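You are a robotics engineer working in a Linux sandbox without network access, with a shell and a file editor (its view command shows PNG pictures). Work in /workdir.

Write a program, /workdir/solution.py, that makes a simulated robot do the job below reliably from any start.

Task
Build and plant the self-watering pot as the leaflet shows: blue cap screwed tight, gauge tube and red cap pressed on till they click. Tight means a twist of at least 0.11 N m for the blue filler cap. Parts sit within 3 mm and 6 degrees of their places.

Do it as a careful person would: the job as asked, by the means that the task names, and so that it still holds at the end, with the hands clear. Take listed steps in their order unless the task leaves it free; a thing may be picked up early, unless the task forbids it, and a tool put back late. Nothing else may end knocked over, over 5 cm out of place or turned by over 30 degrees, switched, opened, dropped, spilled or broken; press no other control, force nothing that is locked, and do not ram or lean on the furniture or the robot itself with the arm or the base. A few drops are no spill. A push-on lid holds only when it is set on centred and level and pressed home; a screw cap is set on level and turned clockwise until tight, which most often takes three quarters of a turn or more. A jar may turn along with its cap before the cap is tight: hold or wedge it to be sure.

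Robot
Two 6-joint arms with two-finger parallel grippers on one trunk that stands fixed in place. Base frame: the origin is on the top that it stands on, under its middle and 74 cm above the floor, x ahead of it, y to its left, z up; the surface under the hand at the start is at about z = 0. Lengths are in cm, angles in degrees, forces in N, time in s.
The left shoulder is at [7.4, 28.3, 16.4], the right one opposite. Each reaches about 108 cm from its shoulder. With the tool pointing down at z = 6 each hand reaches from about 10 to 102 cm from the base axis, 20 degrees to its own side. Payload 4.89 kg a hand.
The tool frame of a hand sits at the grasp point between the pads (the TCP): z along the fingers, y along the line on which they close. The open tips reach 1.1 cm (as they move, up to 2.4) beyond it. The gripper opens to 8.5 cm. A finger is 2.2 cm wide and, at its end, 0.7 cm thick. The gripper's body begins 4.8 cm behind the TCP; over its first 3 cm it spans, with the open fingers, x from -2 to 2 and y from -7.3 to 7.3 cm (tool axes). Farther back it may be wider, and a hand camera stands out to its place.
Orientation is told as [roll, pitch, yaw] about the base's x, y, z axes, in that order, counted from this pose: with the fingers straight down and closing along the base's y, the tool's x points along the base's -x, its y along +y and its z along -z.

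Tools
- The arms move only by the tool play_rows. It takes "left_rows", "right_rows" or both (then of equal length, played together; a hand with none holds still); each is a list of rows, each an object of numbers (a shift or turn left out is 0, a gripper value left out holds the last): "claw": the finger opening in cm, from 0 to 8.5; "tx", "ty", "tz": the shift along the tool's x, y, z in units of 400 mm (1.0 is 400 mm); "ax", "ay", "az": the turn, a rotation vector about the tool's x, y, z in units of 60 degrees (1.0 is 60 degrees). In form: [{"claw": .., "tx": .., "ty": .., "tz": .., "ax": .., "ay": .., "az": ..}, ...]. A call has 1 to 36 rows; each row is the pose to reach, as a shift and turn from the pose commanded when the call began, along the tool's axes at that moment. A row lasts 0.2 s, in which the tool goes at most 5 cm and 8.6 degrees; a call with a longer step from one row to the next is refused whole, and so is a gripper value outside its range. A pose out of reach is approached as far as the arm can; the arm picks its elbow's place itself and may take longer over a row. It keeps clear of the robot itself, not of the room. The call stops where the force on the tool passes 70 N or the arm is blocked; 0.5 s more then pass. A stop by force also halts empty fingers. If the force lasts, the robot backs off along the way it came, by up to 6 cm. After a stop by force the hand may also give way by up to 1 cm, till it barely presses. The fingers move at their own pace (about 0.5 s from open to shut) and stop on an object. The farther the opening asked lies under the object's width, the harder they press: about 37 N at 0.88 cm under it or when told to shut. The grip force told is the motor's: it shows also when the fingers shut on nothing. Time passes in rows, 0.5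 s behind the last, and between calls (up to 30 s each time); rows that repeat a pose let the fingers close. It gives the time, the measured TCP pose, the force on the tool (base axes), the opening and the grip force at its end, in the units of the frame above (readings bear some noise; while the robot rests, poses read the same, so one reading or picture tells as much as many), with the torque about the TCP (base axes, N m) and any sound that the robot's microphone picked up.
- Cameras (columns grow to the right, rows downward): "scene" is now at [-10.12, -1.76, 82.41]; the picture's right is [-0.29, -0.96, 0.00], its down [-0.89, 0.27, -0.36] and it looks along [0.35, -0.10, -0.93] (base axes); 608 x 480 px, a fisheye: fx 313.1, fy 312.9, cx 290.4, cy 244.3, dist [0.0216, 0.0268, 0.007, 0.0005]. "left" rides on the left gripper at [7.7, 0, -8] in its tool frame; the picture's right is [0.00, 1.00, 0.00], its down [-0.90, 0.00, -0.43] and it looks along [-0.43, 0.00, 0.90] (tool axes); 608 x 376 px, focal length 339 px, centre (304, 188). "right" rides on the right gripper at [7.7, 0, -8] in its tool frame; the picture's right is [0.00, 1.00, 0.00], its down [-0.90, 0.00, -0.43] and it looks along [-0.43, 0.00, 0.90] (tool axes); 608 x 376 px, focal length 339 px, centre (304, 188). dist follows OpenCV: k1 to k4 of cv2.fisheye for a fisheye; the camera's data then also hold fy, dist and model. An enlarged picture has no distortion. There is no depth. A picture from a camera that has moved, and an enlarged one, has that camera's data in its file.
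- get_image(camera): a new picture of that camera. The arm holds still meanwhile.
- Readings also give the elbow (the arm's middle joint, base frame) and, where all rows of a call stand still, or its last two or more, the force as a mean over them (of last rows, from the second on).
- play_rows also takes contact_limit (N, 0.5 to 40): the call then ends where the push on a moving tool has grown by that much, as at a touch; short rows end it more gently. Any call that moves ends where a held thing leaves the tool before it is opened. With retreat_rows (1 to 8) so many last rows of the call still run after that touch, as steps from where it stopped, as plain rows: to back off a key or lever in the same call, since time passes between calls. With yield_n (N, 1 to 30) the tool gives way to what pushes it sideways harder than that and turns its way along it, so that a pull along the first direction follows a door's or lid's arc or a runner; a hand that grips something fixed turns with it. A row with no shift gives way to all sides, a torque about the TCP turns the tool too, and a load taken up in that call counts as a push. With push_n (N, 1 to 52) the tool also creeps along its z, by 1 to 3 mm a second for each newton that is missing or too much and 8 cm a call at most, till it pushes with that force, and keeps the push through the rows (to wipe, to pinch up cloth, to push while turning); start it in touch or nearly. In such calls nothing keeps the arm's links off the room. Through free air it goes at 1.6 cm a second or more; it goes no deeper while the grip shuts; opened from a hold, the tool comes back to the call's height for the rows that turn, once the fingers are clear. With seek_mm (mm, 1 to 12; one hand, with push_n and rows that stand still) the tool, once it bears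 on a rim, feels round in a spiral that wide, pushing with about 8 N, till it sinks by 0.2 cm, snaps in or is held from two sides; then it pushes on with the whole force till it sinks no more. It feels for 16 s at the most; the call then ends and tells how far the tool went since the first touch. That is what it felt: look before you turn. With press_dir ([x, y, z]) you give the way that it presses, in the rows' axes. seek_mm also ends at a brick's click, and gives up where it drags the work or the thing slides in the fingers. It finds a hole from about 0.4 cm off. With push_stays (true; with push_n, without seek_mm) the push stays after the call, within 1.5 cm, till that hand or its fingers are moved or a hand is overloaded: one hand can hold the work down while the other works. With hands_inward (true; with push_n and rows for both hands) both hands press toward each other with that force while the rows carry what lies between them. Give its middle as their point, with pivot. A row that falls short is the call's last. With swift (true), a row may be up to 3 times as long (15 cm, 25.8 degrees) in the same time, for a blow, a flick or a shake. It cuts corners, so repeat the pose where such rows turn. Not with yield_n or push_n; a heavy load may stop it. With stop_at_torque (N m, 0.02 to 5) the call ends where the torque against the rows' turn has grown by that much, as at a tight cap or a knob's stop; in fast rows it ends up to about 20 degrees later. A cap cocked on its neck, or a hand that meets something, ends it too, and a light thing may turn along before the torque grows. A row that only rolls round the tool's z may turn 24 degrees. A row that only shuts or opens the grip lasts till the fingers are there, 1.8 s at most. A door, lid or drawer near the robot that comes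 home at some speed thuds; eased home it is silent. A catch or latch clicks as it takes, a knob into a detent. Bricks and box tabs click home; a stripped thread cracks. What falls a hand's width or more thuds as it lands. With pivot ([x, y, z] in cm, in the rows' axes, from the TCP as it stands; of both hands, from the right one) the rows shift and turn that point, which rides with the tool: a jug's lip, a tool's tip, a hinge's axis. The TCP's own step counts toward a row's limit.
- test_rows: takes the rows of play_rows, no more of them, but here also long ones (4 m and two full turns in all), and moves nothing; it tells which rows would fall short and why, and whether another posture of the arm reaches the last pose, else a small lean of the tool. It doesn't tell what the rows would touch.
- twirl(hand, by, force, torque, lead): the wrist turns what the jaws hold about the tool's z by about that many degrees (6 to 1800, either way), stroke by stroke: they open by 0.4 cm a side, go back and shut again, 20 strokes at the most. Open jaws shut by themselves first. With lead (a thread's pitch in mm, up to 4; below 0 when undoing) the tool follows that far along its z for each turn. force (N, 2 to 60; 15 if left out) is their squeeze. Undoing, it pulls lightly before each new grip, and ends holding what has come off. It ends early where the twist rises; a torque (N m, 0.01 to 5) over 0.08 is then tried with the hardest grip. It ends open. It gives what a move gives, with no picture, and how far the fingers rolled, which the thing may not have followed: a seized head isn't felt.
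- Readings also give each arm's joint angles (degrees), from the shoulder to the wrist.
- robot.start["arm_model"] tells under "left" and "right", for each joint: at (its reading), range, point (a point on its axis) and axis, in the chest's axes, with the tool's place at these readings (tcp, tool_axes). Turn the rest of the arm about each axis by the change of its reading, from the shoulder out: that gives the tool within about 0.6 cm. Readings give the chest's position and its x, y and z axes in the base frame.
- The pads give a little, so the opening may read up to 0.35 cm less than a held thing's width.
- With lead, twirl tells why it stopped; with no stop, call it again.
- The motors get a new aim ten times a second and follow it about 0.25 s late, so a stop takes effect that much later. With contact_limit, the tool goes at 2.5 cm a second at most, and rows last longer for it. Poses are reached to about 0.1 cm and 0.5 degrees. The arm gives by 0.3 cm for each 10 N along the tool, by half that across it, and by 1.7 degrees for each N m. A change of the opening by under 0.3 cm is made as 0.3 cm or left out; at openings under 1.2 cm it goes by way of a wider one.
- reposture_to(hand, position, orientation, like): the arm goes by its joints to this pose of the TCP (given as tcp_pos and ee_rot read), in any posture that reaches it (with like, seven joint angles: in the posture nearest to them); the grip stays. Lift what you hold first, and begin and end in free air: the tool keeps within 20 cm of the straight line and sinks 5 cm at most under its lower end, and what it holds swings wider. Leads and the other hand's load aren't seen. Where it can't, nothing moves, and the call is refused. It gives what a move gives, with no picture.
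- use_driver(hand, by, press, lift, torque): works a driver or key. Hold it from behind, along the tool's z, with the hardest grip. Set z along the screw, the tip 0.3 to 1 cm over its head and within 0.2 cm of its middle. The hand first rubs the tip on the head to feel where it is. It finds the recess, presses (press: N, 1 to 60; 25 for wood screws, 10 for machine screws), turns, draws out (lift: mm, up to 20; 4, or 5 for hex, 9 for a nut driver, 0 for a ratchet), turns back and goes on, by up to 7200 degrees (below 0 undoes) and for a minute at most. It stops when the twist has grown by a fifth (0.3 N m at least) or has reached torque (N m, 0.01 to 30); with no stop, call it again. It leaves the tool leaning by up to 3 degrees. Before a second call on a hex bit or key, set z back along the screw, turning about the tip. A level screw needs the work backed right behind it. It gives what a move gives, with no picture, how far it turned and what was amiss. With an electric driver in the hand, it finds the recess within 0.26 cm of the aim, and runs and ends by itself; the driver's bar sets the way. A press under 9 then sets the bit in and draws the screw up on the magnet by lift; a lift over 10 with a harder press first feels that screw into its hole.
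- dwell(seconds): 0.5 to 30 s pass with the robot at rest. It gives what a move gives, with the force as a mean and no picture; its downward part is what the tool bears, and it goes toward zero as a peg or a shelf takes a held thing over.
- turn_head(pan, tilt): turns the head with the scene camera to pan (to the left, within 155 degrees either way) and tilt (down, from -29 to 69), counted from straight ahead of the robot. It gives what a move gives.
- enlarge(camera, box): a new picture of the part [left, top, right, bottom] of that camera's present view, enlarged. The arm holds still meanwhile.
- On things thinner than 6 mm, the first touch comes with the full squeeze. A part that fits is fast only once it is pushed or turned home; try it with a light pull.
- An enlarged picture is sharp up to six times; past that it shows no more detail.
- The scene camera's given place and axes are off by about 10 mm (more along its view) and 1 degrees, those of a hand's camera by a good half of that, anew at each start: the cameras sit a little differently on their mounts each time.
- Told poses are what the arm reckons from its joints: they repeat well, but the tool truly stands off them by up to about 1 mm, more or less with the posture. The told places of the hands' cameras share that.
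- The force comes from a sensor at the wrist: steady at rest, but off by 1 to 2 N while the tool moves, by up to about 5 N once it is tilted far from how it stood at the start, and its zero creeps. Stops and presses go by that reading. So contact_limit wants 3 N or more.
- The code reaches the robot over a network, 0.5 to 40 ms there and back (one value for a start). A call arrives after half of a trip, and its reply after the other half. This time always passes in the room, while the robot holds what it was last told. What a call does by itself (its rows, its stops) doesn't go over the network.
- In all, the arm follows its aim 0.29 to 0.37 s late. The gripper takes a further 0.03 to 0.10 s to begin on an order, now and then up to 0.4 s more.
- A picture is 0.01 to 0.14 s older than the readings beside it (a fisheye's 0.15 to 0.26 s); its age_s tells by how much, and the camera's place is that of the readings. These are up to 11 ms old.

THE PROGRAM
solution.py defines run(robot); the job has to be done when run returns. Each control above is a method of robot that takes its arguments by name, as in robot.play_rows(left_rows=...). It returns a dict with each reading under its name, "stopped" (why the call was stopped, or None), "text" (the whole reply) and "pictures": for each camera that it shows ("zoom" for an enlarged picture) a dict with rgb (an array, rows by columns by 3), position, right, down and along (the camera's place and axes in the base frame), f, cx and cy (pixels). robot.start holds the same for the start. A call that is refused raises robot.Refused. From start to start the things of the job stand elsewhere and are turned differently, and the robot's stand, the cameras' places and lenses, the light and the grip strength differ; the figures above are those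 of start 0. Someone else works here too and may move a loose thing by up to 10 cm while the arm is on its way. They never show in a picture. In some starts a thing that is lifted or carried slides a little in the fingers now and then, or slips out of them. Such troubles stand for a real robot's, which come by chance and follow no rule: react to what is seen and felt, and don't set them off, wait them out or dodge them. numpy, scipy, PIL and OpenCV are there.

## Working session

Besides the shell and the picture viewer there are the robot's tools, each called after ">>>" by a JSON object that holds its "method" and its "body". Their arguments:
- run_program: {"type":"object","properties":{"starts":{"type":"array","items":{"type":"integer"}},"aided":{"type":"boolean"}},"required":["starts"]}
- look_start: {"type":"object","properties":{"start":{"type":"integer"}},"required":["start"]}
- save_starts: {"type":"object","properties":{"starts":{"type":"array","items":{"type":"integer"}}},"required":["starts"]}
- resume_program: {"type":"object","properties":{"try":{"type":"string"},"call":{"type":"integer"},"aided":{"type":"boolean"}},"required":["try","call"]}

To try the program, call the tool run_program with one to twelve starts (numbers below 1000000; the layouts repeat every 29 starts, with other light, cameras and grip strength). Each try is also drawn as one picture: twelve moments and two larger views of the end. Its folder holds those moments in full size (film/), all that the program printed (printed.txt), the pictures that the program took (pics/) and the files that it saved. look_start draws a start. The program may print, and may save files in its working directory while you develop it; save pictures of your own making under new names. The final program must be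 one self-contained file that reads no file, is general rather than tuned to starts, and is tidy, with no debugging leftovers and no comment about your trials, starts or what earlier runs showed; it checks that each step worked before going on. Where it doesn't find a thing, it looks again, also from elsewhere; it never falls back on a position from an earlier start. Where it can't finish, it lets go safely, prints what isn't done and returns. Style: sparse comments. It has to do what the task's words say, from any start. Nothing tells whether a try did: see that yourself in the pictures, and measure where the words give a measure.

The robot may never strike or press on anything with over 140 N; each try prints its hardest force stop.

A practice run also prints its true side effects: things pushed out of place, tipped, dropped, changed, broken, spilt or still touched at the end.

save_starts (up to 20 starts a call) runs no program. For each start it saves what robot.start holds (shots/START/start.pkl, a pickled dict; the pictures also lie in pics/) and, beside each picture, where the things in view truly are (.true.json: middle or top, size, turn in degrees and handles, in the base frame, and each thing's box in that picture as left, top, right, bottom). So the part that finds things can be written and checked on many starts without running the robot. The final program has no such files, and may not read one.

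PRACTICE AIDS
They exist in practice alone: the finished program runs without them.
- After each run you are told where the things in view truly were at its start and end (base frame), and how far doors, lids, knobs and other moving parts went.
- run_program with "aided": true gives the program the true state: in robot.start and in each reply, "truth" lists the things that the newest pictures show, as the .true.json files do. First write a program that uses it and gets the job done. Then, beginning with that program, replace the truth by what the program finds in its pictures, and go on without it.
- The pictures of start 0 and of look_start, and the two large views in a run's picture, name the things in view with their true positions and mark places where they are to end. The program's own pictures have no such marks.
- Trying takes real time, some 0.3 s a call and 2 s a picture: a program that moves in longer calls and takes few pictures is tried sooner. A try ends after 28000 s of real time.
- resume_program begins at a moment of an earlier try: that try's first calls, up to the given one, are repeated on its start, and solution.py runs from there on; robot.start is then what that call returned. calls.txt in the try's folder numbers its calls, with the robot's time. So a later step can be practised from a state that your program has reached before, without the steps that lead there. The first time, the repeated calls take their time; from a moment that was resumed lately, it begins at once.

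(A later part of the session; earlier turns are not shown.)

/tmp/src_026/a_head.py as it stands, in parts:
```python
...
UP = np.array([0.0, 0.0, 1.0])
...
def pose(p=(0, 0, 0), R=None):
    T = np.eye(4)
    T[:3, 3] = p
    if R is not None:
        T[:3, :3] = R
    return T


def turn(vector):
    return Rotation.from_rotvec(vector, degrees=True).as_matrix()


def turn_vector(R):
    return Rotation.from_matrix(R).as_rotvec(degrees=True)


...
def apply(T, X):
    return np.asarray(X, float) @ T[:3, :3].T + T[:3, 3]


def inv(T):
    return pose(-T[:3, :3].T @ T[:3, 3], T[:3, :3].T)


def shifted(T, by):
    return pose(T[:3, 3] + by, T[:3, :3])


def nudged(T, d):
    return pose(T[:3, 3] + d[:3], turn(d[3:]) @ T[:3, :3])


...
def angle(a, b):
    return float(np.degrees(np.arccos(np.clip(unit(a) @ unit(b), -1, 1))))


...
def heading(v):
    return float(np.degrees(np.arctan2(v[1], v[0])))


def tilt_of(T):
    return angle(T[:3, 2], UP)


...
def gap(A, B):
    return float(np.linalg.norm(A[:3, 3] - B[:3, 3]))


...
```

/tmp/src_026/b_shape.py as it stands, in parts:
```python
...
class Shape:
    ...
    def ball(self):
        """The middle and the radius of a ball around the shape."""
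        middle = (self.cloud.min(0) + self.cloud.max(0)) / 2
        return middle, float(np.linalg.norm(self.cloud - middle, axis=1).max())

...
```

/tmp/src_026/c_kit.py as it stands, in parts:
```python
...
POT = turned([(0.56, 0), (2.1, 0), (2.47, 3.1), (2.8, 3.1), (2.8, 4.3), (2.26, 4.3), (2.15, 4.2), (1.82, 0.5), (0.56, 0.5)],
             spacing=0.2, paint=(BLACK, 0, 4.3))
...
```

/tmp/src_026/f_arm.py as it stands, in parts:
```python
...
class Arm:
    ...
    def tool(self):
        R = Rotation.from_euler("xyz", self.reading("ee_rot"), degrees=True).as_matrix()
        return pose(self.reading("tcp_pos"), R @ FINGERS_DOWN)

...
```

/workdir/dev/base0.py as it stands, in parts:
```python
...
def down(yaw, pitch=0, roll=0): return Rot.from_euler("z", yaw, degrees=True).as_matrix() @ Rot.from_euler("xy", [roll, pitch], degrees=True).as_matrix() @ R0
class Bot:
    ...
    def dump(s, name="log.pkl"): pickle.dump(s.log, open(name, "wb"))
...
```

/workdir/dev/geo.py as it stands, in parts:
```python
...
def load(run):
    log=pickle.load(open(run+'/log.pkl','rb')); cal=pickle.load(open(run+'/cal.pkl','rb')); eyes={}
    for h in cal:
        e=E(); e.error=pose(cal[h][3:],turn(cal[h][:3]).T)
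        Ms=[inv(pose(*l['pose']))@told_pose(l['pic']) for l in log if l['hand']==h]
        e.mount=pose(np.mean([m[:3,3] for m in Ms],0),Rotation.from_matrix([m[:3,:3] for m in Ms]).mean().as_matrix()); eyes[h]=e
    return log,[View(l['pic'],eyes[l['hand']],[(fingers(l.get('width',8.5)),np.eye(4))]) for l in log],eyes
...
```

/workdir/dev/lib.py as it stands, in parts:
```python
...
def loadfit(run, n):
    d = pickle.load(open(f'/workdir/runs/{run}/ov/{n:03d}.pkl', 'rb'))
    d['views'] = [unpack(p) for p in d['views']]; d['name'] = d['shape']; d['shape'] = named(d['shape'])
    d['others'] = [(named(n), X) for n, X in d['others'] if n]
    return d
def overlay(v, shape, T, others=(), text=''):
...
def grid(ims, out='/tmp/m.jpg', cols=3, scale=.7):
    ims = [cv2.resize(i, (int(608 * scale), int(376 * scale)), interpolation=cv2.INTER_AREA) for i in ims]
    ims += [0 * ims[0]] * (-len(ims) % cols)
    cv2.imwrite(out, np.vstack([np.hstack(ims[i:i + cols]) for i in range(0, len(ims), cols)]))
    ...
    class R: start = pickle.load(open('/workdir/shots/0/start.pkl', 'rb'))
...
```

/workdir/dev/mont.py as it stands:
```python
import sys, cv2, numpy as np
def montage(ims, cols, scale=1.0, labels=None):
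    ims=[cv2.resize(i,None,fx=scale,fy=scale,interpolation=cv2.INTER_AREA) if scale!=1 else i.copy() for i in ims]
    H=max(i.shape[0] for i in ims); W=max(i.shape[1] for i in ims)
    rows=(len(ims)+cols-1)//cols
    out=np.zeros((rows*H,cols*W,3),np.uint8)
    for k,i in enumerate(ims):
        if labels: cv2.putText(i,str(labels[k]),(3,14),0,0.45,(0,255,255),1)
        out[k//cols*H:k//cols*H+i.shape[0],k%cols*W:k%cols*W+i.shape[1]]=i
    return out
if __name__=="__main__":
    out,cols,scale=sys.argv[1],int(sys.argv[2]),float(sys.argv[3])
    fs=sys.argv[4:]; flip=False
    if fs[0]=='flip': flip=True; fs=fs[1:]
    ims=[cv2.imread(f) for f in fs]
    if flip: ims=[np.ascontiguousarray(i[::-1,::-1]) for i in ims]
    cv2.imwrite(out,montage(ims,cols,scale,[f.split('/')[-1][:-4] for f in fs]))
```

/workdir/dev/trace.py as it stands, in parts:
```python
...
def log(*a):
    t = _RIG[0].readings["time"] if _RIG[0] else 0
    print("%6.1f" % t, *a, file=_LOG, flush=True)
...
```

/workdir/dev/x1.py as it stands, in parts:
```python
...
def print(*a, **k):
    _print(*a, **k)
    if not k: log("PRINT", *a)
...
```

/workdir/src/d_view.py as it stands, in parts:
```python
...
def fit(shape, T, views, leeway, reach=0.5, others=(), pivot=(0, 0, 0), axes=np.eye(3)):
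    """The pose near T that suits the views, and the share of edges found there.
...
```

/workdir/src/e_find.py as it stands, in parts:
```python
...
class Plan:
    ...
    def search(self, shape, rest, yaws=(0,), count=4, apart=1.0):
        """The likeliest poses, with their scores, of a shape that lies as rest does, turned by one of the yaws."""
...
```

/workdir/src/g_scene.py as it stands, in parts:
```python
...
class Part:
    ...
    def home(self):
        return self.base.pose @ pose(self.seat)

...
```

View /workdir/runs/028_start35/film.png

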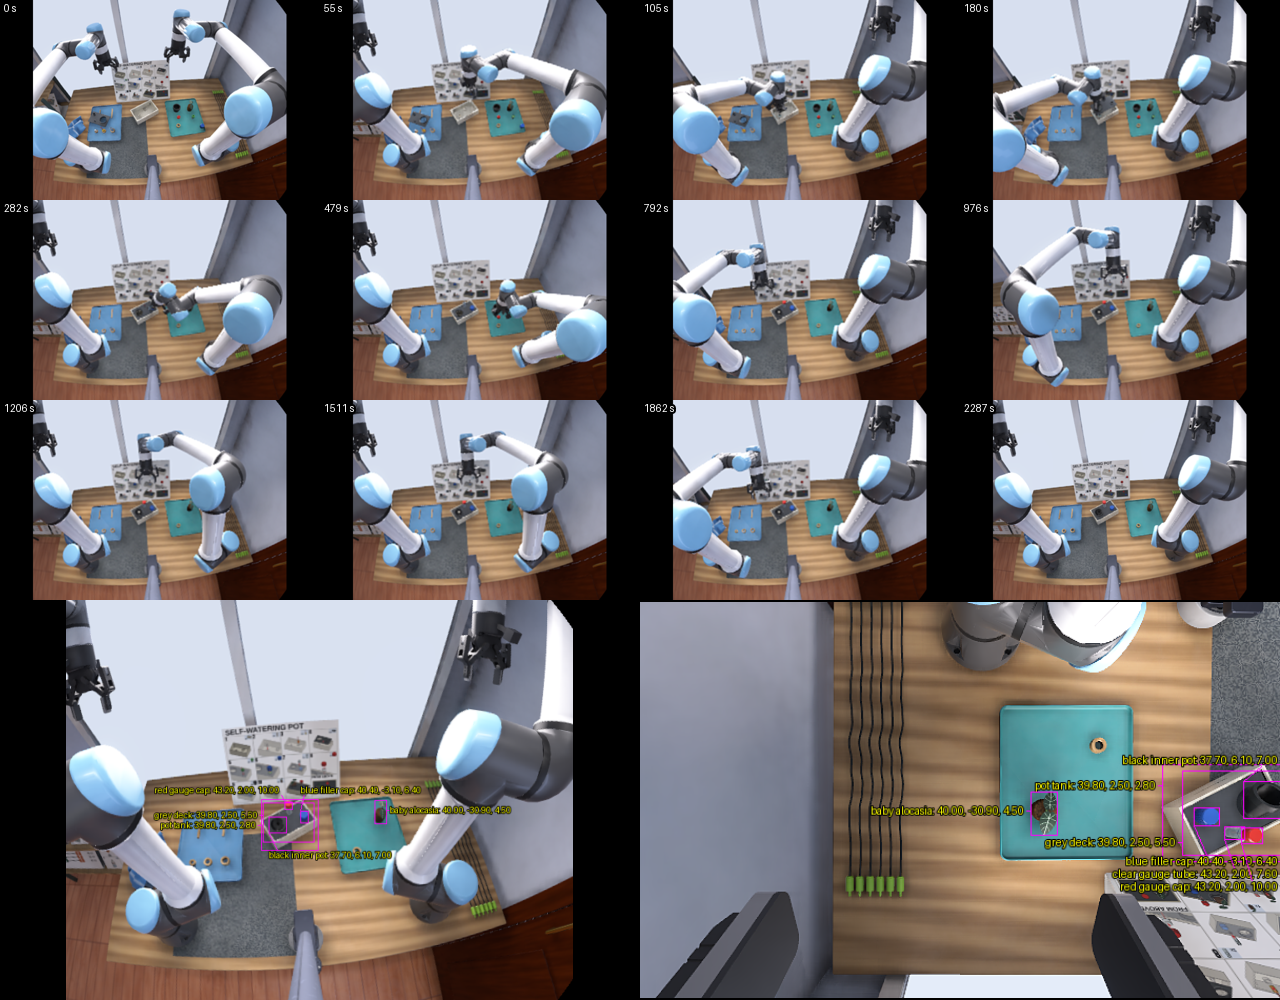

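```bash
cd /workdir/runs/028_start35/ov && python3 /workdir/dev/mont.py /tmp/m.jpg 3 0.7 145.jpg 147.jpg 153.jpg 162.jpg 168.jpg 170.jpg 171.jpg 179.jpg 187.jpg; cat /workdir/dev/lib.py
```

```text
import glob, pickle, sys, json
for _f in sorted(glob.glob('/workdir/src/*.py')): exec(compile(open(_f).read(), _f, 'exec'))
np.set_printoptions(precision=2, suppress=True, linewidth=170)
_SC = Scene()
def named(n): return _SC.parts[int(n[1])].mouth if n[0] == 'M' and n[1].isdigit() else HOLDERS[int(n[1])] if n[0] == 'H' and n[1].isdigit() else globals()[n]
def unpack(p):
    return View(dict(rgb=cv2.imdecode(p['jpg'], 1), f=p['f'], cx=p['cx'], cy=p['cy']), p['tool'], inv(p['tool']) @ p['pose'],
                [(fingers(p['width']), np.eye(4))] + [(named(n), X) for n, X in p['load']])
def loadfit(run, n):
    d = pickle.load(open(f'/workdir/runs/{run}/ov/{n:03d}.pkl', 'rb'))
    d['views'] = [unpack(p) for p in d['views']]; d['name'] = d['shape']; d['shape'] = named(d['shape'])
    d['others'] = [(named(n), X) for n, X in d['others'] if n]
    return d
def overlay(v, shape, T, others=(), text=''):
    im = np.ascontiguousarray(v.rgb[..., ::-1]).copy()
    p = Probe(v, shape, T, .1, others)
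    if len(p.points):
        tr = p.nearest(np.zeros(len(p.points)), max(.025, 1.2 * p.pixel))[1]
        for (x, y), t in zip(v.project(p.points), tr):
            cv2.circle(im, (int(round(x * 16)), int(round(y * 16))), 14, (0, 255, 0) if t > .3 else (255, 0, 255), -1, cv2.LINE_AA, 4)
    cv2.putText(im, text, (4, 20), 0, .7, (0, 255, 255), 2)
    return im
def grid(ims, out='/tmp/m.jpg', cols=3, scale=.7):
    ims = [cv2.resize(i, (int(608 * scale), int(376 * scale)), interpolation=cv2.INTER_AREA) for i in ims]
    ims += [0 * ims[0]] * (-len(ims) % cols)
    cv2.imwrite(out, np.vstack([np.hstack(ims[i:i + cols]) for i in range(0, len(ims), cols)]))
def loadscene(f):
    d = pickle.load(open(f, 'rb')); sc = Scene(); sc.trays = d['trays']; sc.holders = [(HOLDERS[i], T) for i, T in d['holders']]
    for p, (T, placed) in zip([sc.tank, *sc.parts], d['poses']): p.pose, p.placed = T, placed
    return sc, sc.parts[d['part']]
def fakerig():
    class R: start = pickle.load(open('/workdir/shots/0/start.pkl', 'rb'))
    return Rig(R())
```

View /tmp/m.jpg

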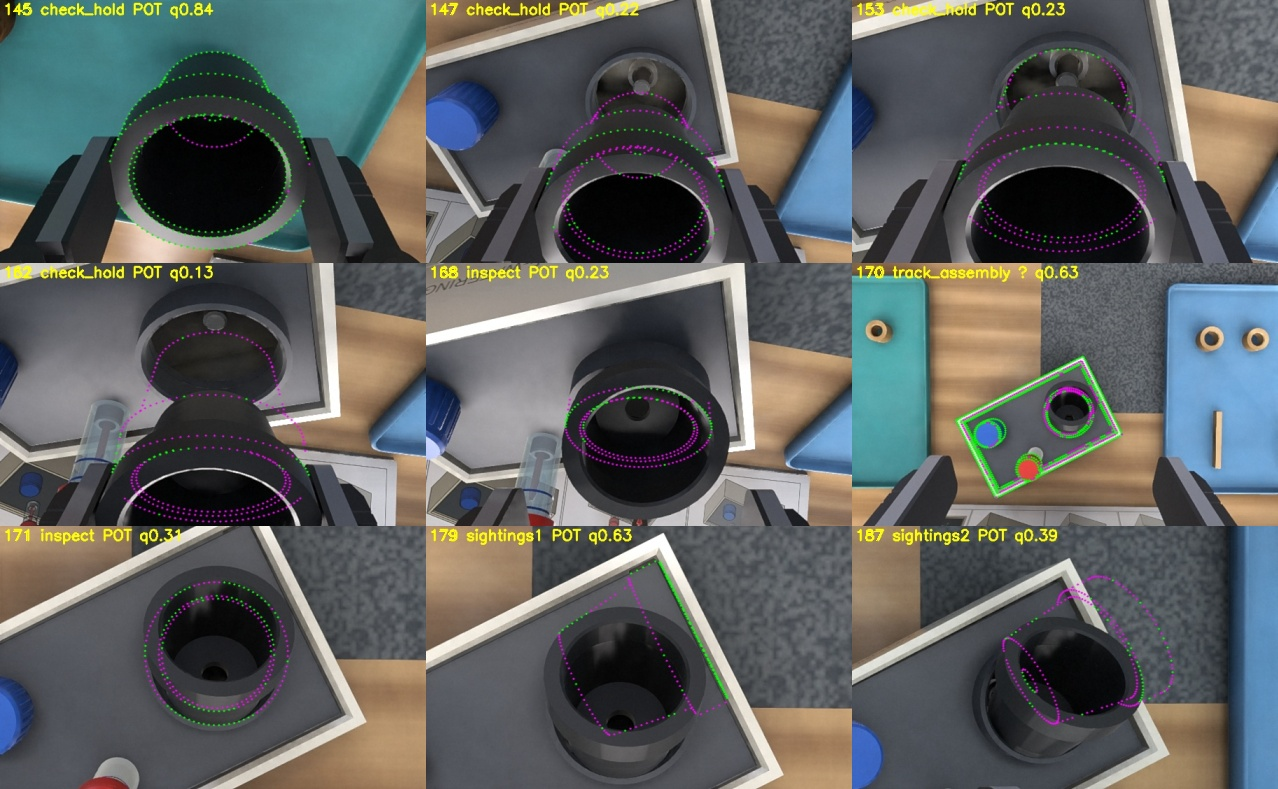

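```bash
cd /workdir && cat > /tmp/w.py <<'EOF'
exec(open('/workdir/dev/lib.py').read())
import time
ims=[]
d0=loadfit('028_start35',145); held=inv(d0['views'][0].tool)@d0['T2']
for n in (147,152,162):
    d=loadfit('028_start35',n); pv,ax=d['a']; v=d['views'][0]; was=v.tool@held; R=[]
    for dx in (-1,-.5,0,.5,1):
      for dz in (-1,-.5,0,.5,1):
        for r in (-20,-10,0,10,20):
            st=nudged(was@pose(pv),np.r_[ax@(dx,0,dz),ax[:,1]*r])@inv(pose(pv))
            T,q=fit(d['shape'],st,[v],(.2,.06,.2,.6,4,0),.7,d['others'],pv,ax); R.append((q,T))
    R.sort(key=lambda r:-r[0])
    for q,T in R[:1]+R[3:4]+R[8:9]:
        print(n,'q%.2f'%q,'pivot moved',(apply(T,pv)-apply(was,pv))@ax,'origin',(T-was)[:3,3]@ax,'rot',turn_vector(T[:3,:3]@was[:3,:3].T)@ax,'pv',pv, 'mid',(apply(T,POT.ball[0])-apply(was,POT.ball[0]))@ax)
    print('hits',sum(q>.9*R[0][0] for q,_ in R),len(R))
    ims.append(overlay(v,d['shape'],R[0][1],d['others'],'%.2f'%R[0][0]))
grid(ims)
EOF
python3 /tmp/w.py; cat dev/slides.py; grep -n "525\.\|52[6-9]\.\|53[0-2]\." runs/028_start35/calls.txt | cut -c1-200 | head -20
```

```text
147 q0.78 pivot moved [-0.01 -0.   -1.08] origin [-0.03 -0.01 -1.08] rot [ 0.11 -0.21  0.07] pv [0.08 0.03 3.82] mid [-0.02 -0.   -1.08]
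147 q0.78 pivot moved [-0.    0.   -1.09] origin [-0.02 -0.01 -1.09] rot [ 0.11 -0.26  0.  ] pv [0.08 0.03 3.82] mid [-0.01 -0.   -1.09]
147 q0.77 pivot moved [-0.02 -0.   -1.08] origin [-0.03 -0.01 -1.07] rot [ 0.08 -0.25  0.  ] pv [0.08 0.03 3.82] mid [-0.02 -0.   -1.07]
hits 11 125
152 q0.80 pivot moved [-0.01  0.   -1.08] origin [-0.03 -0.01 -1.08] rot [ 0.14 -0.22  0.  ] pv [0.08 0.02 3.97] mid [-0.02 -0.   -1.08]
152 q0.79 pivot moved [-0.   0.  -1.1] origin [-0.02 -0.01 -1.1 ] rot [ 0.14 -0.26  0.  ] pv [0.08 0.02 3.97] mid [-0.01 -0.   -1.1 ]
152 q0.76 pivot moved [-0.    0.   -1.09] origin [ 0.01 -0.   -1.09] rot [ 0.04  0.14 -0.01] pv [0.08 0.02 3.97] mid [ 0.   -0.   -1.09]
hits 9 125
162 q0.77 pivot moved [-0.02  0.   -1.07] origin [-0.04 -0.01 -1.07] rot [ 0.17 -0.33  0.03] pv [0.05 0.03 4.64] mid [-0.03 -0.   -1.07]
162 q0.76 pivot moved [-0.02  0.   -1.07] origin [-0.05 -0.01 -1.07] rot [ 0.17 -0.39  0.12] pv [0.05 0.03 4.64] mid [-0.03 -0.   -1.07]
162 q0.76 pivot moved [ 0.   0.  -1.1] origin [-0.03 -0.01 -1.1 ] rot [ 0.14 -0.39  0.  ] pv [0.05 0.03 4.64] mid [-0.01 -0.   -1.1 ]
hits 10 125
import sys,glob,re,numpy as np
for d in sorted(glob.glob('/workdir/runs/%s_start*'%sys.argv[1]), key=lambda s:int(s.split('start')[1])):
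    for l in open(d+'/log.txt'):
        w=l.split()
        if len(w)>4 and w[2] in('check_hold','refit','track_assembly','track_mouth'):
            dd=np.array(re.search(r' d \[(.*?)\]',l).group(1).split(),float); r=np.array(re.search(r' r \[(.*?)\]',l).group(1).split(),float); q=float(w[4][1:])
            if np.abs(dd).max()>(.2 if w[2] in('check_hold','track_mouth') else .45) or np.abs(r).max()>(2.5 if w[2]!='refit' else 5) or q<.4: print(d.split('/')[-1],l.strip()[:150])
        elif 'heard' in l and 'snap' not in l: print(d.split('/')[-1],l.strip()[:20],l.strip()[-60:])
297:297 525.6 s play_rows
298:298 525.6 s enlarge
299:299 525.7 s test_rows
300:300 528.0 s play_rows
301:301 531.0 s play_rows
302:302 532.2 s play_rows
303:303 532.2 s get_image
304:304 532.5 s enlarge
1015:1015 1525.3 s play_rows
1016:1016 1532.9 s play_rows
1017:1017 1532.9 s enlarge
```

View /tmp/m.jpg

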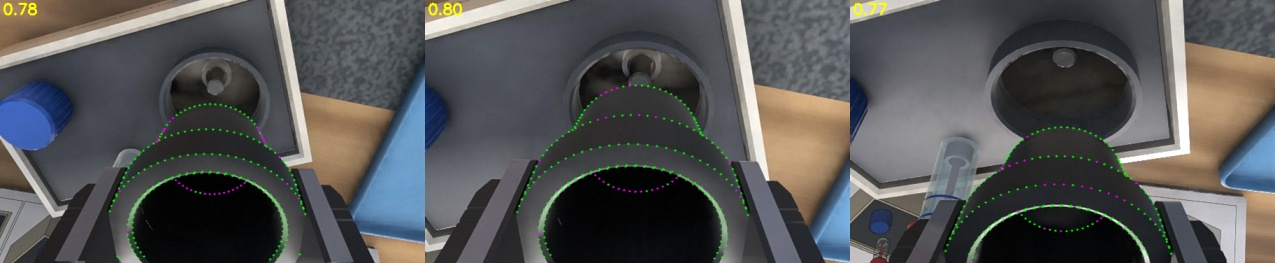

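```bash
cd /workdir && nproc && cat dev/holdstat.py && python3 dev/holdstat.py 028; ls -d runs/*_start* | sed 's/_start.*//' | sort | uniq -c | tr '\n' ' '; cat > dev/allslides.py <<'EOF'
exec(open('/workdir/dev/lib.py').read())
import re
from multiprocessing import Pool
cv2.setNumThreads(1)
jobs=[]
for run in sys.argv[1:]:
  for d in sorted(glob.glob('/workdir/runs/%s_start*'%run)):
    if not glob.glob(d+'/ov/*.pkl'): continue
    last=None; seen=False
    for l in open(d+'/log.txt'):
        if ' grip ' in l: seen=False
        m=re.search(r'^ *(\S+) #(\d+) check_hold (\w+) q(\S+).* d \[(.*?)\] r \[(.*?)\]',l)
        if m and m[1]!=last:
            last=m[1]; dd=np.array(m[5].split(),float); r=np.array(m[6].split(),float)
            if not seen and (float(m[4])<.45 or np.abs(dd).max()>.17 or np.abs(r).max()>2.5): jobs.append((d.split('/')[-1],int(m[2]),float(m[4]))); seen=True
def wide(job):
    try: d=loadfit(*job[:2])
    except Exception as e: return str(job)+str(e)
    pv,ax=d['a']; v=d['views'][0]; was=d['T']; R=[]; keyed=d['name'] in('DECK','PLANT')
    for dx in (-.8,0,.8):
      for dz in (-1.1,-.7,-.35,0,.35,.7,1.1):
        for r in (-10,0,10):
            st=nudged(was@pose(pv),np.r_[ax@(dx,0,dz),ax[:,1]*r])@inv(pose(pv))
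            T,q=fit(d['shape'],st,[v],(.25,.06,.15,.6,4,1.5*keyed),.7,d['others'],pv,ax); R.append((q,T))
    q,T=max(R,key=lambda r:r[0])
    return '%s #%d %-9s q %.2f -> %.2f moved(tool) %s rot %s  down(tool) %s axis(tool) %s'%(job[0],job[1],d['name'],job[2],q,(apply(T,pv)-apply(was,pv))@ax,(turn_vector(T[:3,:3]@was[:3,:3].T)@ax).round(1),(-UP@ax).round(1),(was[:3,2]@ax).round(1))
print(len(jobs))
with Pool(4) as p:
    for s in p.imap(wide,jobs): print(s,flush=True)
EOF
OMP_NUM_THREADS=1 OPENBLAS_NUM_THREADS=1 timeout 560 python3 dev/allslides.py 019 026 028
```

```text
2
import glob,re,sys,numpy as np,collections
S=collections.defaultdict(list)
for r in sys.argv[1:]:
  for d in sorted(glob.glob('/workdir/runs/%s_start*'%r)):
    first=True
    for l in open(d+'/log.txt'):
        if ' grip ' in l: first=True
        m=re.search(r'#(\d+) check_hold (\w+) q(\S+) .* d \[(.*?)\] r \[(.*?)\]',l)
        if m:
            v=np.r_[float(m[3]),np.array(m[4].split(),float),np.array(m[5].split(),float)]
            S[m[2],first].append(v)
            if abs(v[1])>.085 or abs(v[3])>.12 or v[0]<.45 or abs(v[5])>2: print(d[14:],m[1],m[2],first,v)
            first=False
np.set_printoptions(precision=2,suppress=True)
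for k,v in sorted(S.items()): v=np.array(v); print(k,len(v),'q%.2f'%np.median(v[:,0]),'mean',v[:,1:4].mean(0),'p90',np.percentile(np.abs(v[:,1:]),90,axis=0))
028_start33 41 WICK False [ 0.54 -0.    0.01 -0.13 -0.2   0.5  -0.  ]
028_start33 42 WICK False [ 0.53  0.03  0.02 -0.47 -0.2   1.   -0.  ]
028_start33 43 WICK False [ 0.19  0.04  0.03  0.18  0.    1.5  -0.  ]
028_start33 94 BLUE_CAP False [ 0.82 -0.01  0.11 -0.21  0.    0.3   0.  ]
028_start33 95 BLUE_CAP False [ 0.82 -0.01  0.11 -0.6   0.    0.2   0.  ]
028_start33 96 BLUE_CAP False [ 0.22 -0.08  0.04  0.57  0.   -6.6  -0.  ]
028_start33 130 RED_CAP False [ 0.91 -0.01  0.06 -0.31  0.6  -0.3  -0.  ]
028_start33 131 RED_CAP False [ 0.91 -0.02  0.06 -0.7   0.6  -0.4   0.  ]
028_start33 132 RED_CAP False [0.27 0.01 0.04 0.03 0.2  1.   0.  ]
028_start34 93 BLUE_CAP True [ 0.83 -0.11  0.03  0.05  0.1   0.1  -0.  ]
028_start34 94 BLUE_CAP False [ 0.81 -0.15  0.03 -0.16  0.1   0.1  -0.  ]
028_start34 95 BLUE_CAP False [ 0.82 -0.27  0.03 -0.54  0.1   0.1  -0.  ]
028_start34 96 BLUE_CAP False [ 0.27  0.12  0.02  0.74  0.2  -4.4  -0.1 ]
028_start34 130 RED_CAP False [ 0.88 -0.09 -0.11 -0.17 -0.2  -0.    0.1 ]
028_start34 131 RED_CAP False [ 0.88 -0.2  -0.11 -0.55 -0.2  -0.    0.  ]
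028_start34 132 RED_CAP False [ 0.23 -0.05 -0.08  0.01 -0.2  -3.    0.1 ]
028_start34 146 POT False [ 0.74 -0.06 -0.03 -0.48  0.1  -0.1   0.  ]
028_start34 147 POT False [ 0.28 -0.47 -0.01 -0.28 -0.1  -6.7   0.1 ]
028_start35 78 DECK False [ 0.7   0.02  0.02 -0.22 -0.2   0.2  -0.1 ]
028_start35 79 DECK False [ 0.71 -0.08 -0.05 -0.55 -0.   -0.8   0.2 ]
028_start35 80 DECK False [ 0.45  0.18  0.02  0.56 -0.1   5.4  -0.5 ]
028_start35 133 RED_CAP False [ 0.92  0.02 -0.02 -0.32 -0.6  -0.6  -0.  ]
028_start35 134 RED_CAP False [ 0.92  0.02 -0.02 -0.71 -0.6  -0.6  -0.  ]
028_start35 135 RED_CAP False [ 0.24  0.   -0.01  0.03 -0.1  -0.   -0.  ]
028_start35 147 POT False [ 0.22 -0.04  0.    0.02  0.   -0.9  -0.  ]
028_start35 148 POT False [ 0.22  0.06  0.   -0.06  0.    0.9  -0.  ]
028_start35 149 POT False [ 0.21 -0.08 -0.   -0.51  0.   -0.9   0.  ]
028_start35 150 POT False [ 0.11  0.23  0.02  0.18 -0.    3.3  -0.  ]
028_start35 152 POT False [ 0.18 -0.01  0.    0.02 -0.    0.   -0.  ]
028_start35 153 POT False [ 0.23  0.88 -0.   -0.13  0.1  12.    0.1 ]
028_start35 154 POT False [ 0.22  0.85 -0.03 -0.45 -0.1  12.2  -0.  ]
028_start35 155 POT False [ 0.11  0.32  0.02  0.09 -0.    4.4   0.  ]
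028_start35 157 POT False [ 0.17  0.04 -0.01 -0.05  0.    0.1  -0.  ]
028_start35 158 POT False [ 0.23  0.91 -0.   -0.04 -0.1  11.7   0.  ]
028_start35 159 POT False [ 0.17  0.28 -0.02 -0.47  0.    5.2  -0.  ]
028_start35 160 POT False [ 0.15  0.26 -0.01 -0.05  0.1   3.5  -0.  ]
028_start35 162 POT False [0.13 0.05 0.   0.   0.   0.5  0.  ]
028_start35 163 POT False [ 0.12  0.82  0.03 -0.25 -0.   10.5  -0.  ]
028_start35 164 POT False [ 0.18  0.43  0.01  0.14 -0.1   3.7   0.  ]
028_start35 165 POT False [ 0.18  0.23 -0.   -0.28 -0.    4.    0.  ]
028_start36 137 POT False [ 0.81  0.01  0.03  0.28 -0.4   0.1  -0.  ]
028_start36 139 POT False [ 0.81 -0.01  0.04 -0.3  -0.5   0.    0.  ]
028_start36 140 POT False [ 0.81 -0.02  0.04 -0.79 -0.5  -0.    0.  ]
028_start38 69 DECK False [ 0.64  0.06  0.1   0.18  0.1   2.8  -1.6 ]
028_start38 70 DECK False [ 0.7   0.09  0.15  0.01  0.4   3.1  -2.4 ]
028_start38 71 DECK False [ 0.7   0.09  0.16 -0.38  0.4   3.   -2.4 ]
028_start38 72 DECK False [ 0.57  0.09  0.15 -0.77  0.1  -0.3  -2.2 ]
028_start38 151 PLANT False [ 0.41  0.13  0.03  0.09  0.1  -1.    0.5 ]
028_start38 152 PLANT False [ 0.61  0.03  0.01  0.22 -0.1   0.1   2.4 ]
028_start38 153 PLANT False [ 0.61  0.03  0.02 -0.17 -0.2   0.1   2.4 ]
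028_start38 154 PLANT False [ 0.6   0.03  0.01 -0.65 -0.1   0.2   2.3 ]
028_start39 51 FLOAT True [ 0.79  0.09  0.04 -0.01  0.    1.   -0.  ]
028_start39 52 FLOAT False [ 0.78  0.11  0.05 -0.23 -0.    1.2   0.  ]
028_start39 53 FLOAT False [ 0.76  0.04  0.04 -0.52 -0.    0.8  -0.  ]
028_start39 54 FLOAT False [ 0.64 -0.32  0.04 -0.69 -0.   -3.1   0.  ]
028_start41 129 RED_CAP False [ 0.89 -0.    0.02 -0.32  0.5  -0.4   0.  ]
028_start41 130 RED_CAP False [ 0.88 -0.01  0.02 -0.71  0.5  -0.5  -0.  ]
028_start41 131 RED_CAP False [ 0.26 -0.    0.01 -0.01  0.1  -0.    0.  ]
028_start42 41 WICK False [ 0.56  0.03 -0.   -0.22  0.3   0.1   0.  ]
028_start42 42 WICK False [ 0.53  0.01 -0.   -0.48  0.2   0.2   0.  ]
028_start42 43 WICK False [ 0.19  0.   -0.01  0.19 -0.1   0.2  -0.  ]
028_start42 134 RED_CAP False [ 0.87 -0.05 -0.02 -0.33 -0.7   0.2  -0.  ]
028_start42 135 RED_CAP False [ 0.86 -0.05 -0.02 -0.73 -0.7   0.2  -0.  ]
028_start42 136 RED_CAP False [ 0.22  0.04 -0.05  0.31 -0.   -0.    0.  ]
028_start42 215 PLANT False [ 0.81  0.16  0.08 -0.19 -0.4   0.3   0.5 ]
028_start42 216 PLANT False [ 0.8   0.37  0.06 -0.51 -0.4   0.3   0.4 ]
028_start42 217 PLANT False [ 0.41  0.31 -0.08 -0.59 -0.    3.1  -0.1 ]
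028_start42 228 PLANT False [ 0.55 -0.    0.   -0.19 -0.   -0.    0.  ]
028_start42 229 PLANT False [ 0.56 -0.01  0.   -0.58 -0.    0.    0.  ]
028_start42 230 PLANT False [ 0.36 -0.27  0.01 -0.38 -0.2  -3.3   0.7 ]
028_start42 233 PLANT False [ 0.54  0.01  0.   -0.21  0.    0.   -0.  ]
028_start42 234 PLANT False [ 0.53  0.    0.01 -0.6  -0.    0.   -0.  ]
028_start42 235 PLANT False [ 0.34 -0.26  0.02 -0.39 -0.2  -3.3   0.7 ]
028_start44 111 TUBE True [ 0.75  0.09 -0.   -0.05 -0.    0.3  -0.  ]
028_start44 112 TUBE False [ 0.75  0.08 -0.   -0.24 -0.    0.3   0.  ]
028_start44 113 TUBE False [ 0.74  0.07 -0.   -0.63 -0.    0.4   0.  ]
028_start44 114 TUBE False [ 0.35 -0.07 -0.01 -0.12 -0.   -1.2   0.  ]
028_start44 161 PLANT False [ 0.49 -0.01  0.01 -0.22  0.1  -0.4  -0.1 ]
028_start44 162 PLANT False [ 0.49 -0.01  0.01 -0.61  0.1  -0.3  -0.1 ]
028_start44 163 PLANT False [ 0.35 -0.15 -0.01 -0.78  0.3  -1.4   0.6 ]
028_start44 166 PLANT False [ 0.46  0.01  0.01 -0.2  -0.    0.    0.  ]
028_start44 167 PLANT False [ 0.46  0.01  0.01 -0.59 -0.    0.    0.  ]
028_start44 168 PLANT False [ 0.34 -0.12 -0.01 -0.77  0.3  -1.3   0.7 ]
028_start44 171 PLANT False [ 0.46  0.01 -0.   -0.19  0.    0.1   0.1 ]
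028_start44 172 PLANT False [ 0.46  0.   -0.01 -0.58  0.    0.1   0.1 ]
028_start44 173 PLANT False [ 0.32 -0.13 -0.03 -0.76  0.4  -1.4   0.7 ]
028_start44 176 PLANT False [ 0.46  0.01  0.   -0.2  -0.    0.   -0.1 ]
028_start44 177 PLANT False [ 0.44  0.    0.   -0.58 -0.    0.    0.  ]
028_start44 178 PLANT False [0.24 0.29 0.06 0.06 0.3  3.3  0.7 ]
028_start44 181 PLANT False [ 0.46  0.   -0.   -0.21  0.   -0.    0.  ]
028_start44 182 PLANT False [ 0.46 -0.   -0.   -0.59  0.   -0.    0.  ]
028_start44 183 PLANT False [ 0.28 -0.19 -0.03 -0.66  0.4  -2.3   1.1 ]
('BLUE_CAP', False) 45 q0.78 mean [-0.    0.01 -0.01] p90 [0.03 0.03 0.19 0.1  0.46 0.  ]
('BLUE_CAP', True) 12 q0.83 mean [-0.02  0.02  0.01] p90 [0.04 0.05 0.03 0.19 0.2  0.  ]
('DECK', False) 66 q0.73 mean [ 0.01  0.01 -0.02] p90 [0.08 0.04 0.05 0.2  0.7  0.2 ]
('DECK', True) 14 q0.78 mean [-0.01  0.   -0.01] p90 [0.03 0.07 0.03 0.2  0.97 0.47]
('FLOAT', False) 46 q0.78 mean [-0.01  0.   -0.03] p90 [0.03 0.01 0.03 0.1  0.35 0.  ]
('FLOAT', True) 14 q0.80 mean [0.03 0.01 0.01] p90 [0.06 0.05 0.02 0.1  0.97 0.  ]
('PLANT', False) 69 q0.57 mean [ 0.01  0.   -0.16] p90 [0.15 0.02 0.59 0.22 1.32 0.7 ]
('PLANT', True) 15 q0.62 mean [-0.01  0.02 -0.01] p90 [0.05 0.07 0.03 0.1  0.4  0.2 ]
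('POT', False) 56 q0.74 mean [ 0.09  0.   -0.06] p90 [0.38 0.03 0.29 0.1  4.8  0.  ]
('POT', True) 12 q0.81 mean [ 0.   -0.    0.02] p90 [0.02 0.05 0.05 0.29 0.1  0.  ]
('RED_CAP', False) 51 q0.84 mean [-0.01 -0.   -0.09] p90 [0.04 0.05 0.33 0.6  0.5  0.  ]
('RED_CAP', True) 12 q0.89 mean [-0.02  0.   -0.05] p90 [0.05 0.07 0.1  0.39 0.48 0.  ]
('STRAINER', False) 36 q0.84 mean [ 0.01 -0.   -0.  ] p90 [0.01 0.01 0.02 0.25 0.25 0.  ]
('STRAINER', True) 12 q0.88 mean [-0.   -0.01  0.01] p90 [0.02 0.05 0.02 0.7  0.39 0.  ]
('TUBE', False) 80 q0.68 mean [ 0.   -0.   -0.02] p90 [0.02 0.   0.03 0.1  0.1  0.  ]
('TUBE', True) 12 q0.73 mean [ 0.03  0.   -0.04] p90 [0.05 0.06 0.06 0.2  0.2  0.  ]
('WICK', False) 45 q0.67 mean [ 0.    0.   -0.02] p90 [0.02 0.01 0.16 0.1  0.2  0.  ]
('WICK', True) 12 q0.74 mean [0.04 0.   0.  ] p90 [0.07 0.04 0.04 0.2  1.09 0.  ]
      1 runs/003       1 runs/004       1 runs/005       1 runs/006      10 runs/007       1 runs/008       3 runs/009       3 runs/010       1 runs/011       1 runs/012       1 runs/013       3 runs/014       4 runs/015       1 runs/016       8 runs/017       4 runs/018      12 runs/019       1 runs/020      12 runs/021       3 runs/022       2 runs/023      10 runs/024      10 runs/025      12 runs/026       1 runs/027      12 runs/028 11
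019_start13 #47 WICK      q 0.44 -> 0.49 moved(tool) [ 0.1  -0.01 -0.26] rot [-0.3 -4.3  0. ]  down(tool) [-0.1 -0.   1. ] axis(tool) [ 0.1  0.  -1. ]
019_start14 #75 DECK      q 0.78 -> 0.78 moved(tool) [-0.02  0.   -0.02] rot [-0.3  3.9  0.9]  down(tool) [0. 0. 1.] axis(tool) [-0. -0. -1.]
019_start14 #115 BLUE_CAP  q 0.70 -> 0.75 moved(tool) [-0.06 -0.01  0.33] rot [ 0.3  0.  -0. ]  down(tool) [0.3 0.  1. ] axis(tool) [-0.3  0.  -1. ]
026_start26 #173 PLANT     q 0.39 -> 0.65 moved(tool) [0.02 0.   0.48] rot [-0.1 -0.3  2.2]  down(tool) [ 0. -0.  1.] axis(tool) [-0.  0. -1.]
026_start27 #83 FLOAT     q 0.81 -> 0.82 moved(tool) [-0.06  0.02  0.  ] rot [0.2 3.1 0. ]  down(tool) [0.1 0.  1. ] axis(tool) [-0. -0. -1.]
026_start28 #51 FLOAT     q 0.34 -> 0.73 moved(tool) [0.49 0.05 1.08] rot [ 0.1 -7.1 -0. ]  down(tool) [-0.1  0.   1. ] axis(tool) [ 0.1 -0.  -1. ]
026_start31 #152 PLANT     q 0.43 -> 0.60 moved(tool) [0.03 0.   0.4 ] rot [-0.2 -0.   1.7]  down(tool) [-0. -0.  1.] axis(tool) [ 0.  0. -1.]
028_start35 #147 POT       q 0.22 -> 0.78 moved(tool) [-0.    0.   -1.09] rot [ 0.1 -0.2 -0. ]  down(tool) [-0.  0.  1.] axis(tool) [-0. -0. -1.]
028_start36 #137 POT       q 0.81 -> 0.82 moved(tool) [0.   0.   0.29] rot [-0.5  0.1 -0. ]  down(tool) [0. 0. 1.] axis(tool) [-0. -0. -1.]
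028_start38 #69 DECK      q 0.64 -> 0.69 moved(tool) [-0.06  0.01  0.02] rot [ 0.5  3.2 -2.4]  down(tool) [-0. -0.  1.] axis(tool) [ 0.  0. -1.]
028_start38 #151 PLANT     q 0.41 -> 0.61 moved(tool) [0.02 0.   0.42] rot [-0.2  0.1  2.4]  down(tool) [-0. -0.  1.] axis(tool) [ 0.  0. -1.]
```

```bash
cd /workdir && cat > dev/t_slide.py <<'EOF'
exec(open('/workdir/dev/lib.py').read())
import re,collections,time,os
cv2.setNumThreads(1)
rg=np.random.default_rng(1); recs=collections.defaultdict(list)
for d in sorted(glob.glob('/workdir/runs/026_start*')):
    for l in open(d+'/log.txt'):
        m=re.search(r'#(\d+) check_hold (\w+) q(\S+)',l)
        if m and float(m[3])>.5 and not (m[2]=='FLOAT' and d[-2:] in('27','28')): recs[m[2]].append((d.split('/')[-1],int(m[1])))
def cands(d,was,keyed):
    lee=np.array([0.15,0.08,0.08,0.4,1.5,0.7*keyed]); pv,ax=d['a']
    F=[fit(d['shape'],was,d['views'],lee,.4,d['others'],pv,ax)]
    if F[0][1]<.55 or gap(F[0][0],was)>.1:
        plumb=turn(heading(ax[:,0])*UP)
        F+=[fit(d['shape'],shifted(was,-drop*UP),d['views'],(.06,.06,.25,.6,4,1.5*keyed),.7,d['others'],pv,plumb) for drop in (.2,.6,1.1,-.3,-.7,-1.1)]
    return F
out={}
for name in sys.argv[1:]:
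    E=[];t0=time.time()
    for i in rg.permutation(len(recs[name]))[:40]:
        d=loadfit(*recs[name][i]); T=d['T2']; pv,ax=d['a']; keyed=name in('DECK','PLANT')
        if np.linalg.norm(np.array(d['leeway'])[:1]-.15)>.01: continue
        up=rg.choice([0,1,1,-1])*rg.uniform(.15,1.2); rot=rg.choice([0,1])*rg.normal()*4
        was=shifted(nudged(T@pose(pv),np.r_[0,0,0,ax[:,1]*rot+UP*keyed*rg.normal()*1.5*(up!=0)])@inv(pose(pv)),up*UP+rg.normal(size=3)*(.05,.05,.02))
        E.append((T,was,pv,cands(d,was,keyed)))
    pickle.dump(E,open('/tmp/sl_%s.pkl'%name,'wb')); print(name,len(E),'%.0fs'%(time.time()-t0),flush=True)
EOF
export OMP_NUM_THREADS=1 OPENBLAS_NUM_THREADS=1
(python3 dev/t_slide.py WICK FLOAT DECK STRAINER BLUE_CAP & python3 dev/t_slide.py TUBE RED_CAP POT PLANT; wait)
cat > /tmp/ev.py <<'EOF'
exec(open('/workdir/dev/lib.py').read())
rules={'down3':lambda F,w:max(enumerate(F[:4]),key=lambda f:f[1][1]-.02*(f[0]==0))[1],
'all':lambda F,w:max(enumerate(F),key=lambda f:f[1][1]-.02*(f[0]==0))[1],
'all-plain':lambda F,w:max(F,key=lambda f:f[1]),
'all.03':lambda F,w:max(enumerate(F),key=lambda f:f[1][1]-.02*(f[0]==0)-.03*gap(f[1][0],w))[1],
'all.06':lambda F,w:max(enumerate(F),key=lambda f:f[1][1]-.02*(f[0]==0)-.06*gap(f[1][0],w))[1],
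'five':lambda F,w:max(enumerate(F[:4]+F[5:]),key=lambda f:f[1][1]-.02*(f[0]==0))[1]}
print(list(rules))
for f in sorted(glob.glob('/tmp/sl_*.pkl')):
    E=pickle.load(open(f,'rb')); row=[]
    for k,r in rules.items():
        S=[(r(F,w),T) for T,w,pv,F in E]
        bad=[(round(q,2),round(np.hypot(*(s-T)[:2,3]),2),round((s-T)[2,3],2),round(angle(s[:3,2],T[:3,2]),1)) for (s,q),T in S if np.hypot(*(s-T)[:2,3])>.12 or abs((s-T)[2,3])>.2 or angle(s[:3,2],T[:3,2])>2]
        row.append(len(bad))
        if k=='all': B=bad; mq=min(q for (s,q),T in S)
    print(f[8:-4],len(E),row,'minq %.2f'%mq,[tuple(map(float,b)) for b in B])
EOF
python3 /tmp/ev.py
```

```text
WICK 40 5s
TUBE 40 11s
FLOAT 40 6s
RED_CAP 40 8s
DECK 40 16s
STRAINER 40 9s
POT 40 17s
PLANT 38 9s
BLUE_CAP 40 9s
['down3', 'all', 'all-plain', 'all.03', 'all.06', 'five']
BLUE_CAP 40 [2, 0, 0, 0, 0, 0] minq 0.67 []
DECK 40 [10, 1, 1, 1, 1, 1] minq 0.58 [(0.58, 0.01, 0.18, 4.8)]
FLOAT 40 [12, 7, 8, 7, 10, 8] minq 0.45 [(0.74, 0.09, 0.33, 0.3), (0.57, 0.08, 0.44, 0.7), (0.68, 0.09, 0.41, 0.4), (0.68, 0.11, 0.4, 0.7), (0.74, 0.1, 0.28, 0.7), (0.68, 0.05, 0.22, 0.1), (0.45, 0.38, -2.14, 2.9)]
PLANT 38 [4, 0, 0, 0, 0, 0] minq 0.52 []
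POT 40 [10, 1, 1, 1, 1, 1] minq 0.37 [(0.37, 0.32, 0.16, 4.4)]
RED_CAP 40 [8, 4, 4, 4, 4, 4] minq 0.56 [(0.57, 0.07, 0.02, 5.8), (0.6, 0.07, 0.03, 4.5), (0.56, 0.08, 0.02, 5.4), (0.64, 0.04, 0.01, 2.9)]
STRAINER 40 [5, 1, 1, 1, 1, 1] minq 0.63 [(0.63, 0.16, -0.01, 3.1)]
TUBE 40 [6, 0, 0, 0, 0, 0] minq 0.60 []
WICK 40 [15, 4, 5, 5, 5, 4] minq 0.59 [(0.68, 0.04, -0.28, 0.7), (0.71, 0.04, -0.25, 0.4), (0.69, 0.13, 0.28, 0.4), (0.75, 0.12, 0.26, 0.6)]
```

```bash
cd /workdir && cat > /tmp/w2.py <<'EOF'
exec(open('/workdir/dev/lib.py').read())
import time
ims=[]
d=loadfit('028_start35',171); home=d['T']; v=d['views'][0]; others=d['others']; v2=loadfit('028_start35',187)['views'][1]
for view in (v,loadfit('028_start35',168)['views'][0]):
  t=time.time(); R=[]
  for rise in np.arange(.5,3.1+.3,.7):
    for lean in [(0,0,0),*(turn(y*UP)@(10,0,0) for y in range(0,360,60))]:
        pv=(3.1-rise)*UP
        st=nudged(shifted(home,rise*UP)@pose(pv),np.r_[0,0,0,lean])@pose(-pv)
        T,q=fit(POT,st,[view],(.15,.15,.3,4,4,0),.7,others,pv); R.append((q,T))
  R.sort(key=lambda r:-r[0]); print('%.1fs'%(time.time()-t))
  for q,T in R[:6]: print('%.2f'%q,apply(T,POT.ball[0]),'tilt %.1f'%tilt_of(T))
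  q,T=R[0]; ims.append(overlay(view,POT,T,others,'%.2f'%q))
  if view is v:
    T,q=fit(POT,T,[v,v2],.4*np.array([1,1,1.5,10,10,6]),1.02,others,POT.ball[0]); print('two views %.2f'%q,apply(T,POT.ball[0]),tilt_of(T)); ims.append(overlay(v2,POT,T,others,'%.2f'%q))
grid(ims)
EOF
python3 /tmp/w2.py
```

```text
2.3s
0.34 [37.97  6.14  5.59] tilt 11.0
0.34 [37.92  6.04  5.71] tilt 10.3
0.33 [37.76  5.79  5.39] tilt 9.4
0.31 [37.77  6.03  5.37] tilt 4.2
0.30 [37.86  6.13  6.27] tilt 9.3
0.30 [37.51  5.96  8.86] tilt 10.8
two views 0.29 [37.96  6.16  5.71] 11.198473766686263
2.3s
0.30 [37.96  6.05  5.89] tilt 19.1
0.29 [37.93  6.14  6.83] tilt 4.9
0.29 [37.81  5.87  7.12] tilt 8.5
0.29 [38.11  6.26  8.66] tilt 3.8
0.28 [38.13  6.19  5.98] tilt 14.3
0.28 [37.87  6.13  6.88] tilt 8.0
```

View /tmp/m.jpg

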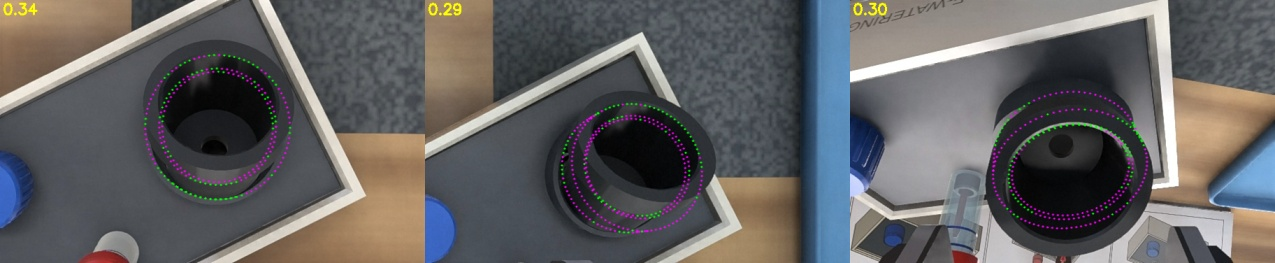

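```bash
cd /workdir && cat > /tmp/w2.py <<'EOF'
exec(open('/workdir/dev/lib.py').read())
import time
ims=[]
d=loadfit('028_start35',171); home=d['T']; v=d['views'][0]; others=d['others']; v2=loadfit('028_start35',187)['views'][1]; v3=loadfit('028_start35',168)['views'][0]
print(home[:3,3],[ (s.ball,T[:3,3]) for s,T in others][-1:])
t=time.time(); R=[]
for dx in (-.3,0,.3):
  for lean in [(0,0,0),*(turn(y*UP)@(a,0,0) for y in range(0,360,45) for a in (8,16,24))]:
        pv=POT.ball[0]
        st=pose((37.7+dx,6.1,7.0),turn(lean))@pose(-pv)
        T,q=fit(POT,st,[v,v2],(.15,.15,.3,4,4,0),.7,others,pv); R.append((q,T))
R.sort(key=lambda r:-r[0]); print('%.1fs'%(time.time()-t))
for q,T in R[:6]: print('%.2f'%q,apply(T,POT.ball[0]),'tilt %.1f'%tilt_of(T),T[:3,2],T[:3,3]-home[:3,3])
q,T=R[0]
for view in (v,v2,v3): ims.append(overlay(view,POT,T,others,'%.2f'%fit(POT,T,[view],(.05,.05,.05,1,1,0),.15,others)[1]))
grid(ims)
EOF
python3 /tmp/w2.py
```

```text
[37.97  5.97  3.15] [((array([0. , 0. , 0.7]), 1.4065560778013795), array([43.19,  1.9 ,  9.3 ]))]
10.1s
0.70 [37.72  6.08  6.82] tilt 32.8 [-0.54  0.01  0.84] [0.92 0.08 1.86]
0.70 [37.73  6.08  6.82] tilt 32.9 [-0.54  0.01  0.84] [0.92 0.08 1.86]
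0.70 [37.72  6.08  6.82] tilt 32.8 [-0.54  0.01  0.84] [0.92 0.08 1.86]
0.34 [37.38  6.08  6.79] tilt 25.2 [-0.43  0.01  0.9 ] [0.33 0.08 1.69]
0.31 [37.63  5.98  6.87] tilt 21.2 [-0.36  0.03  0.93] [ 0.44 -0.05  1.72]
0.31 [37.54  6.25  6.49] tilt 22.0 [-0.33 -0.17  0.93] [0.28 0.64 1.35]
```

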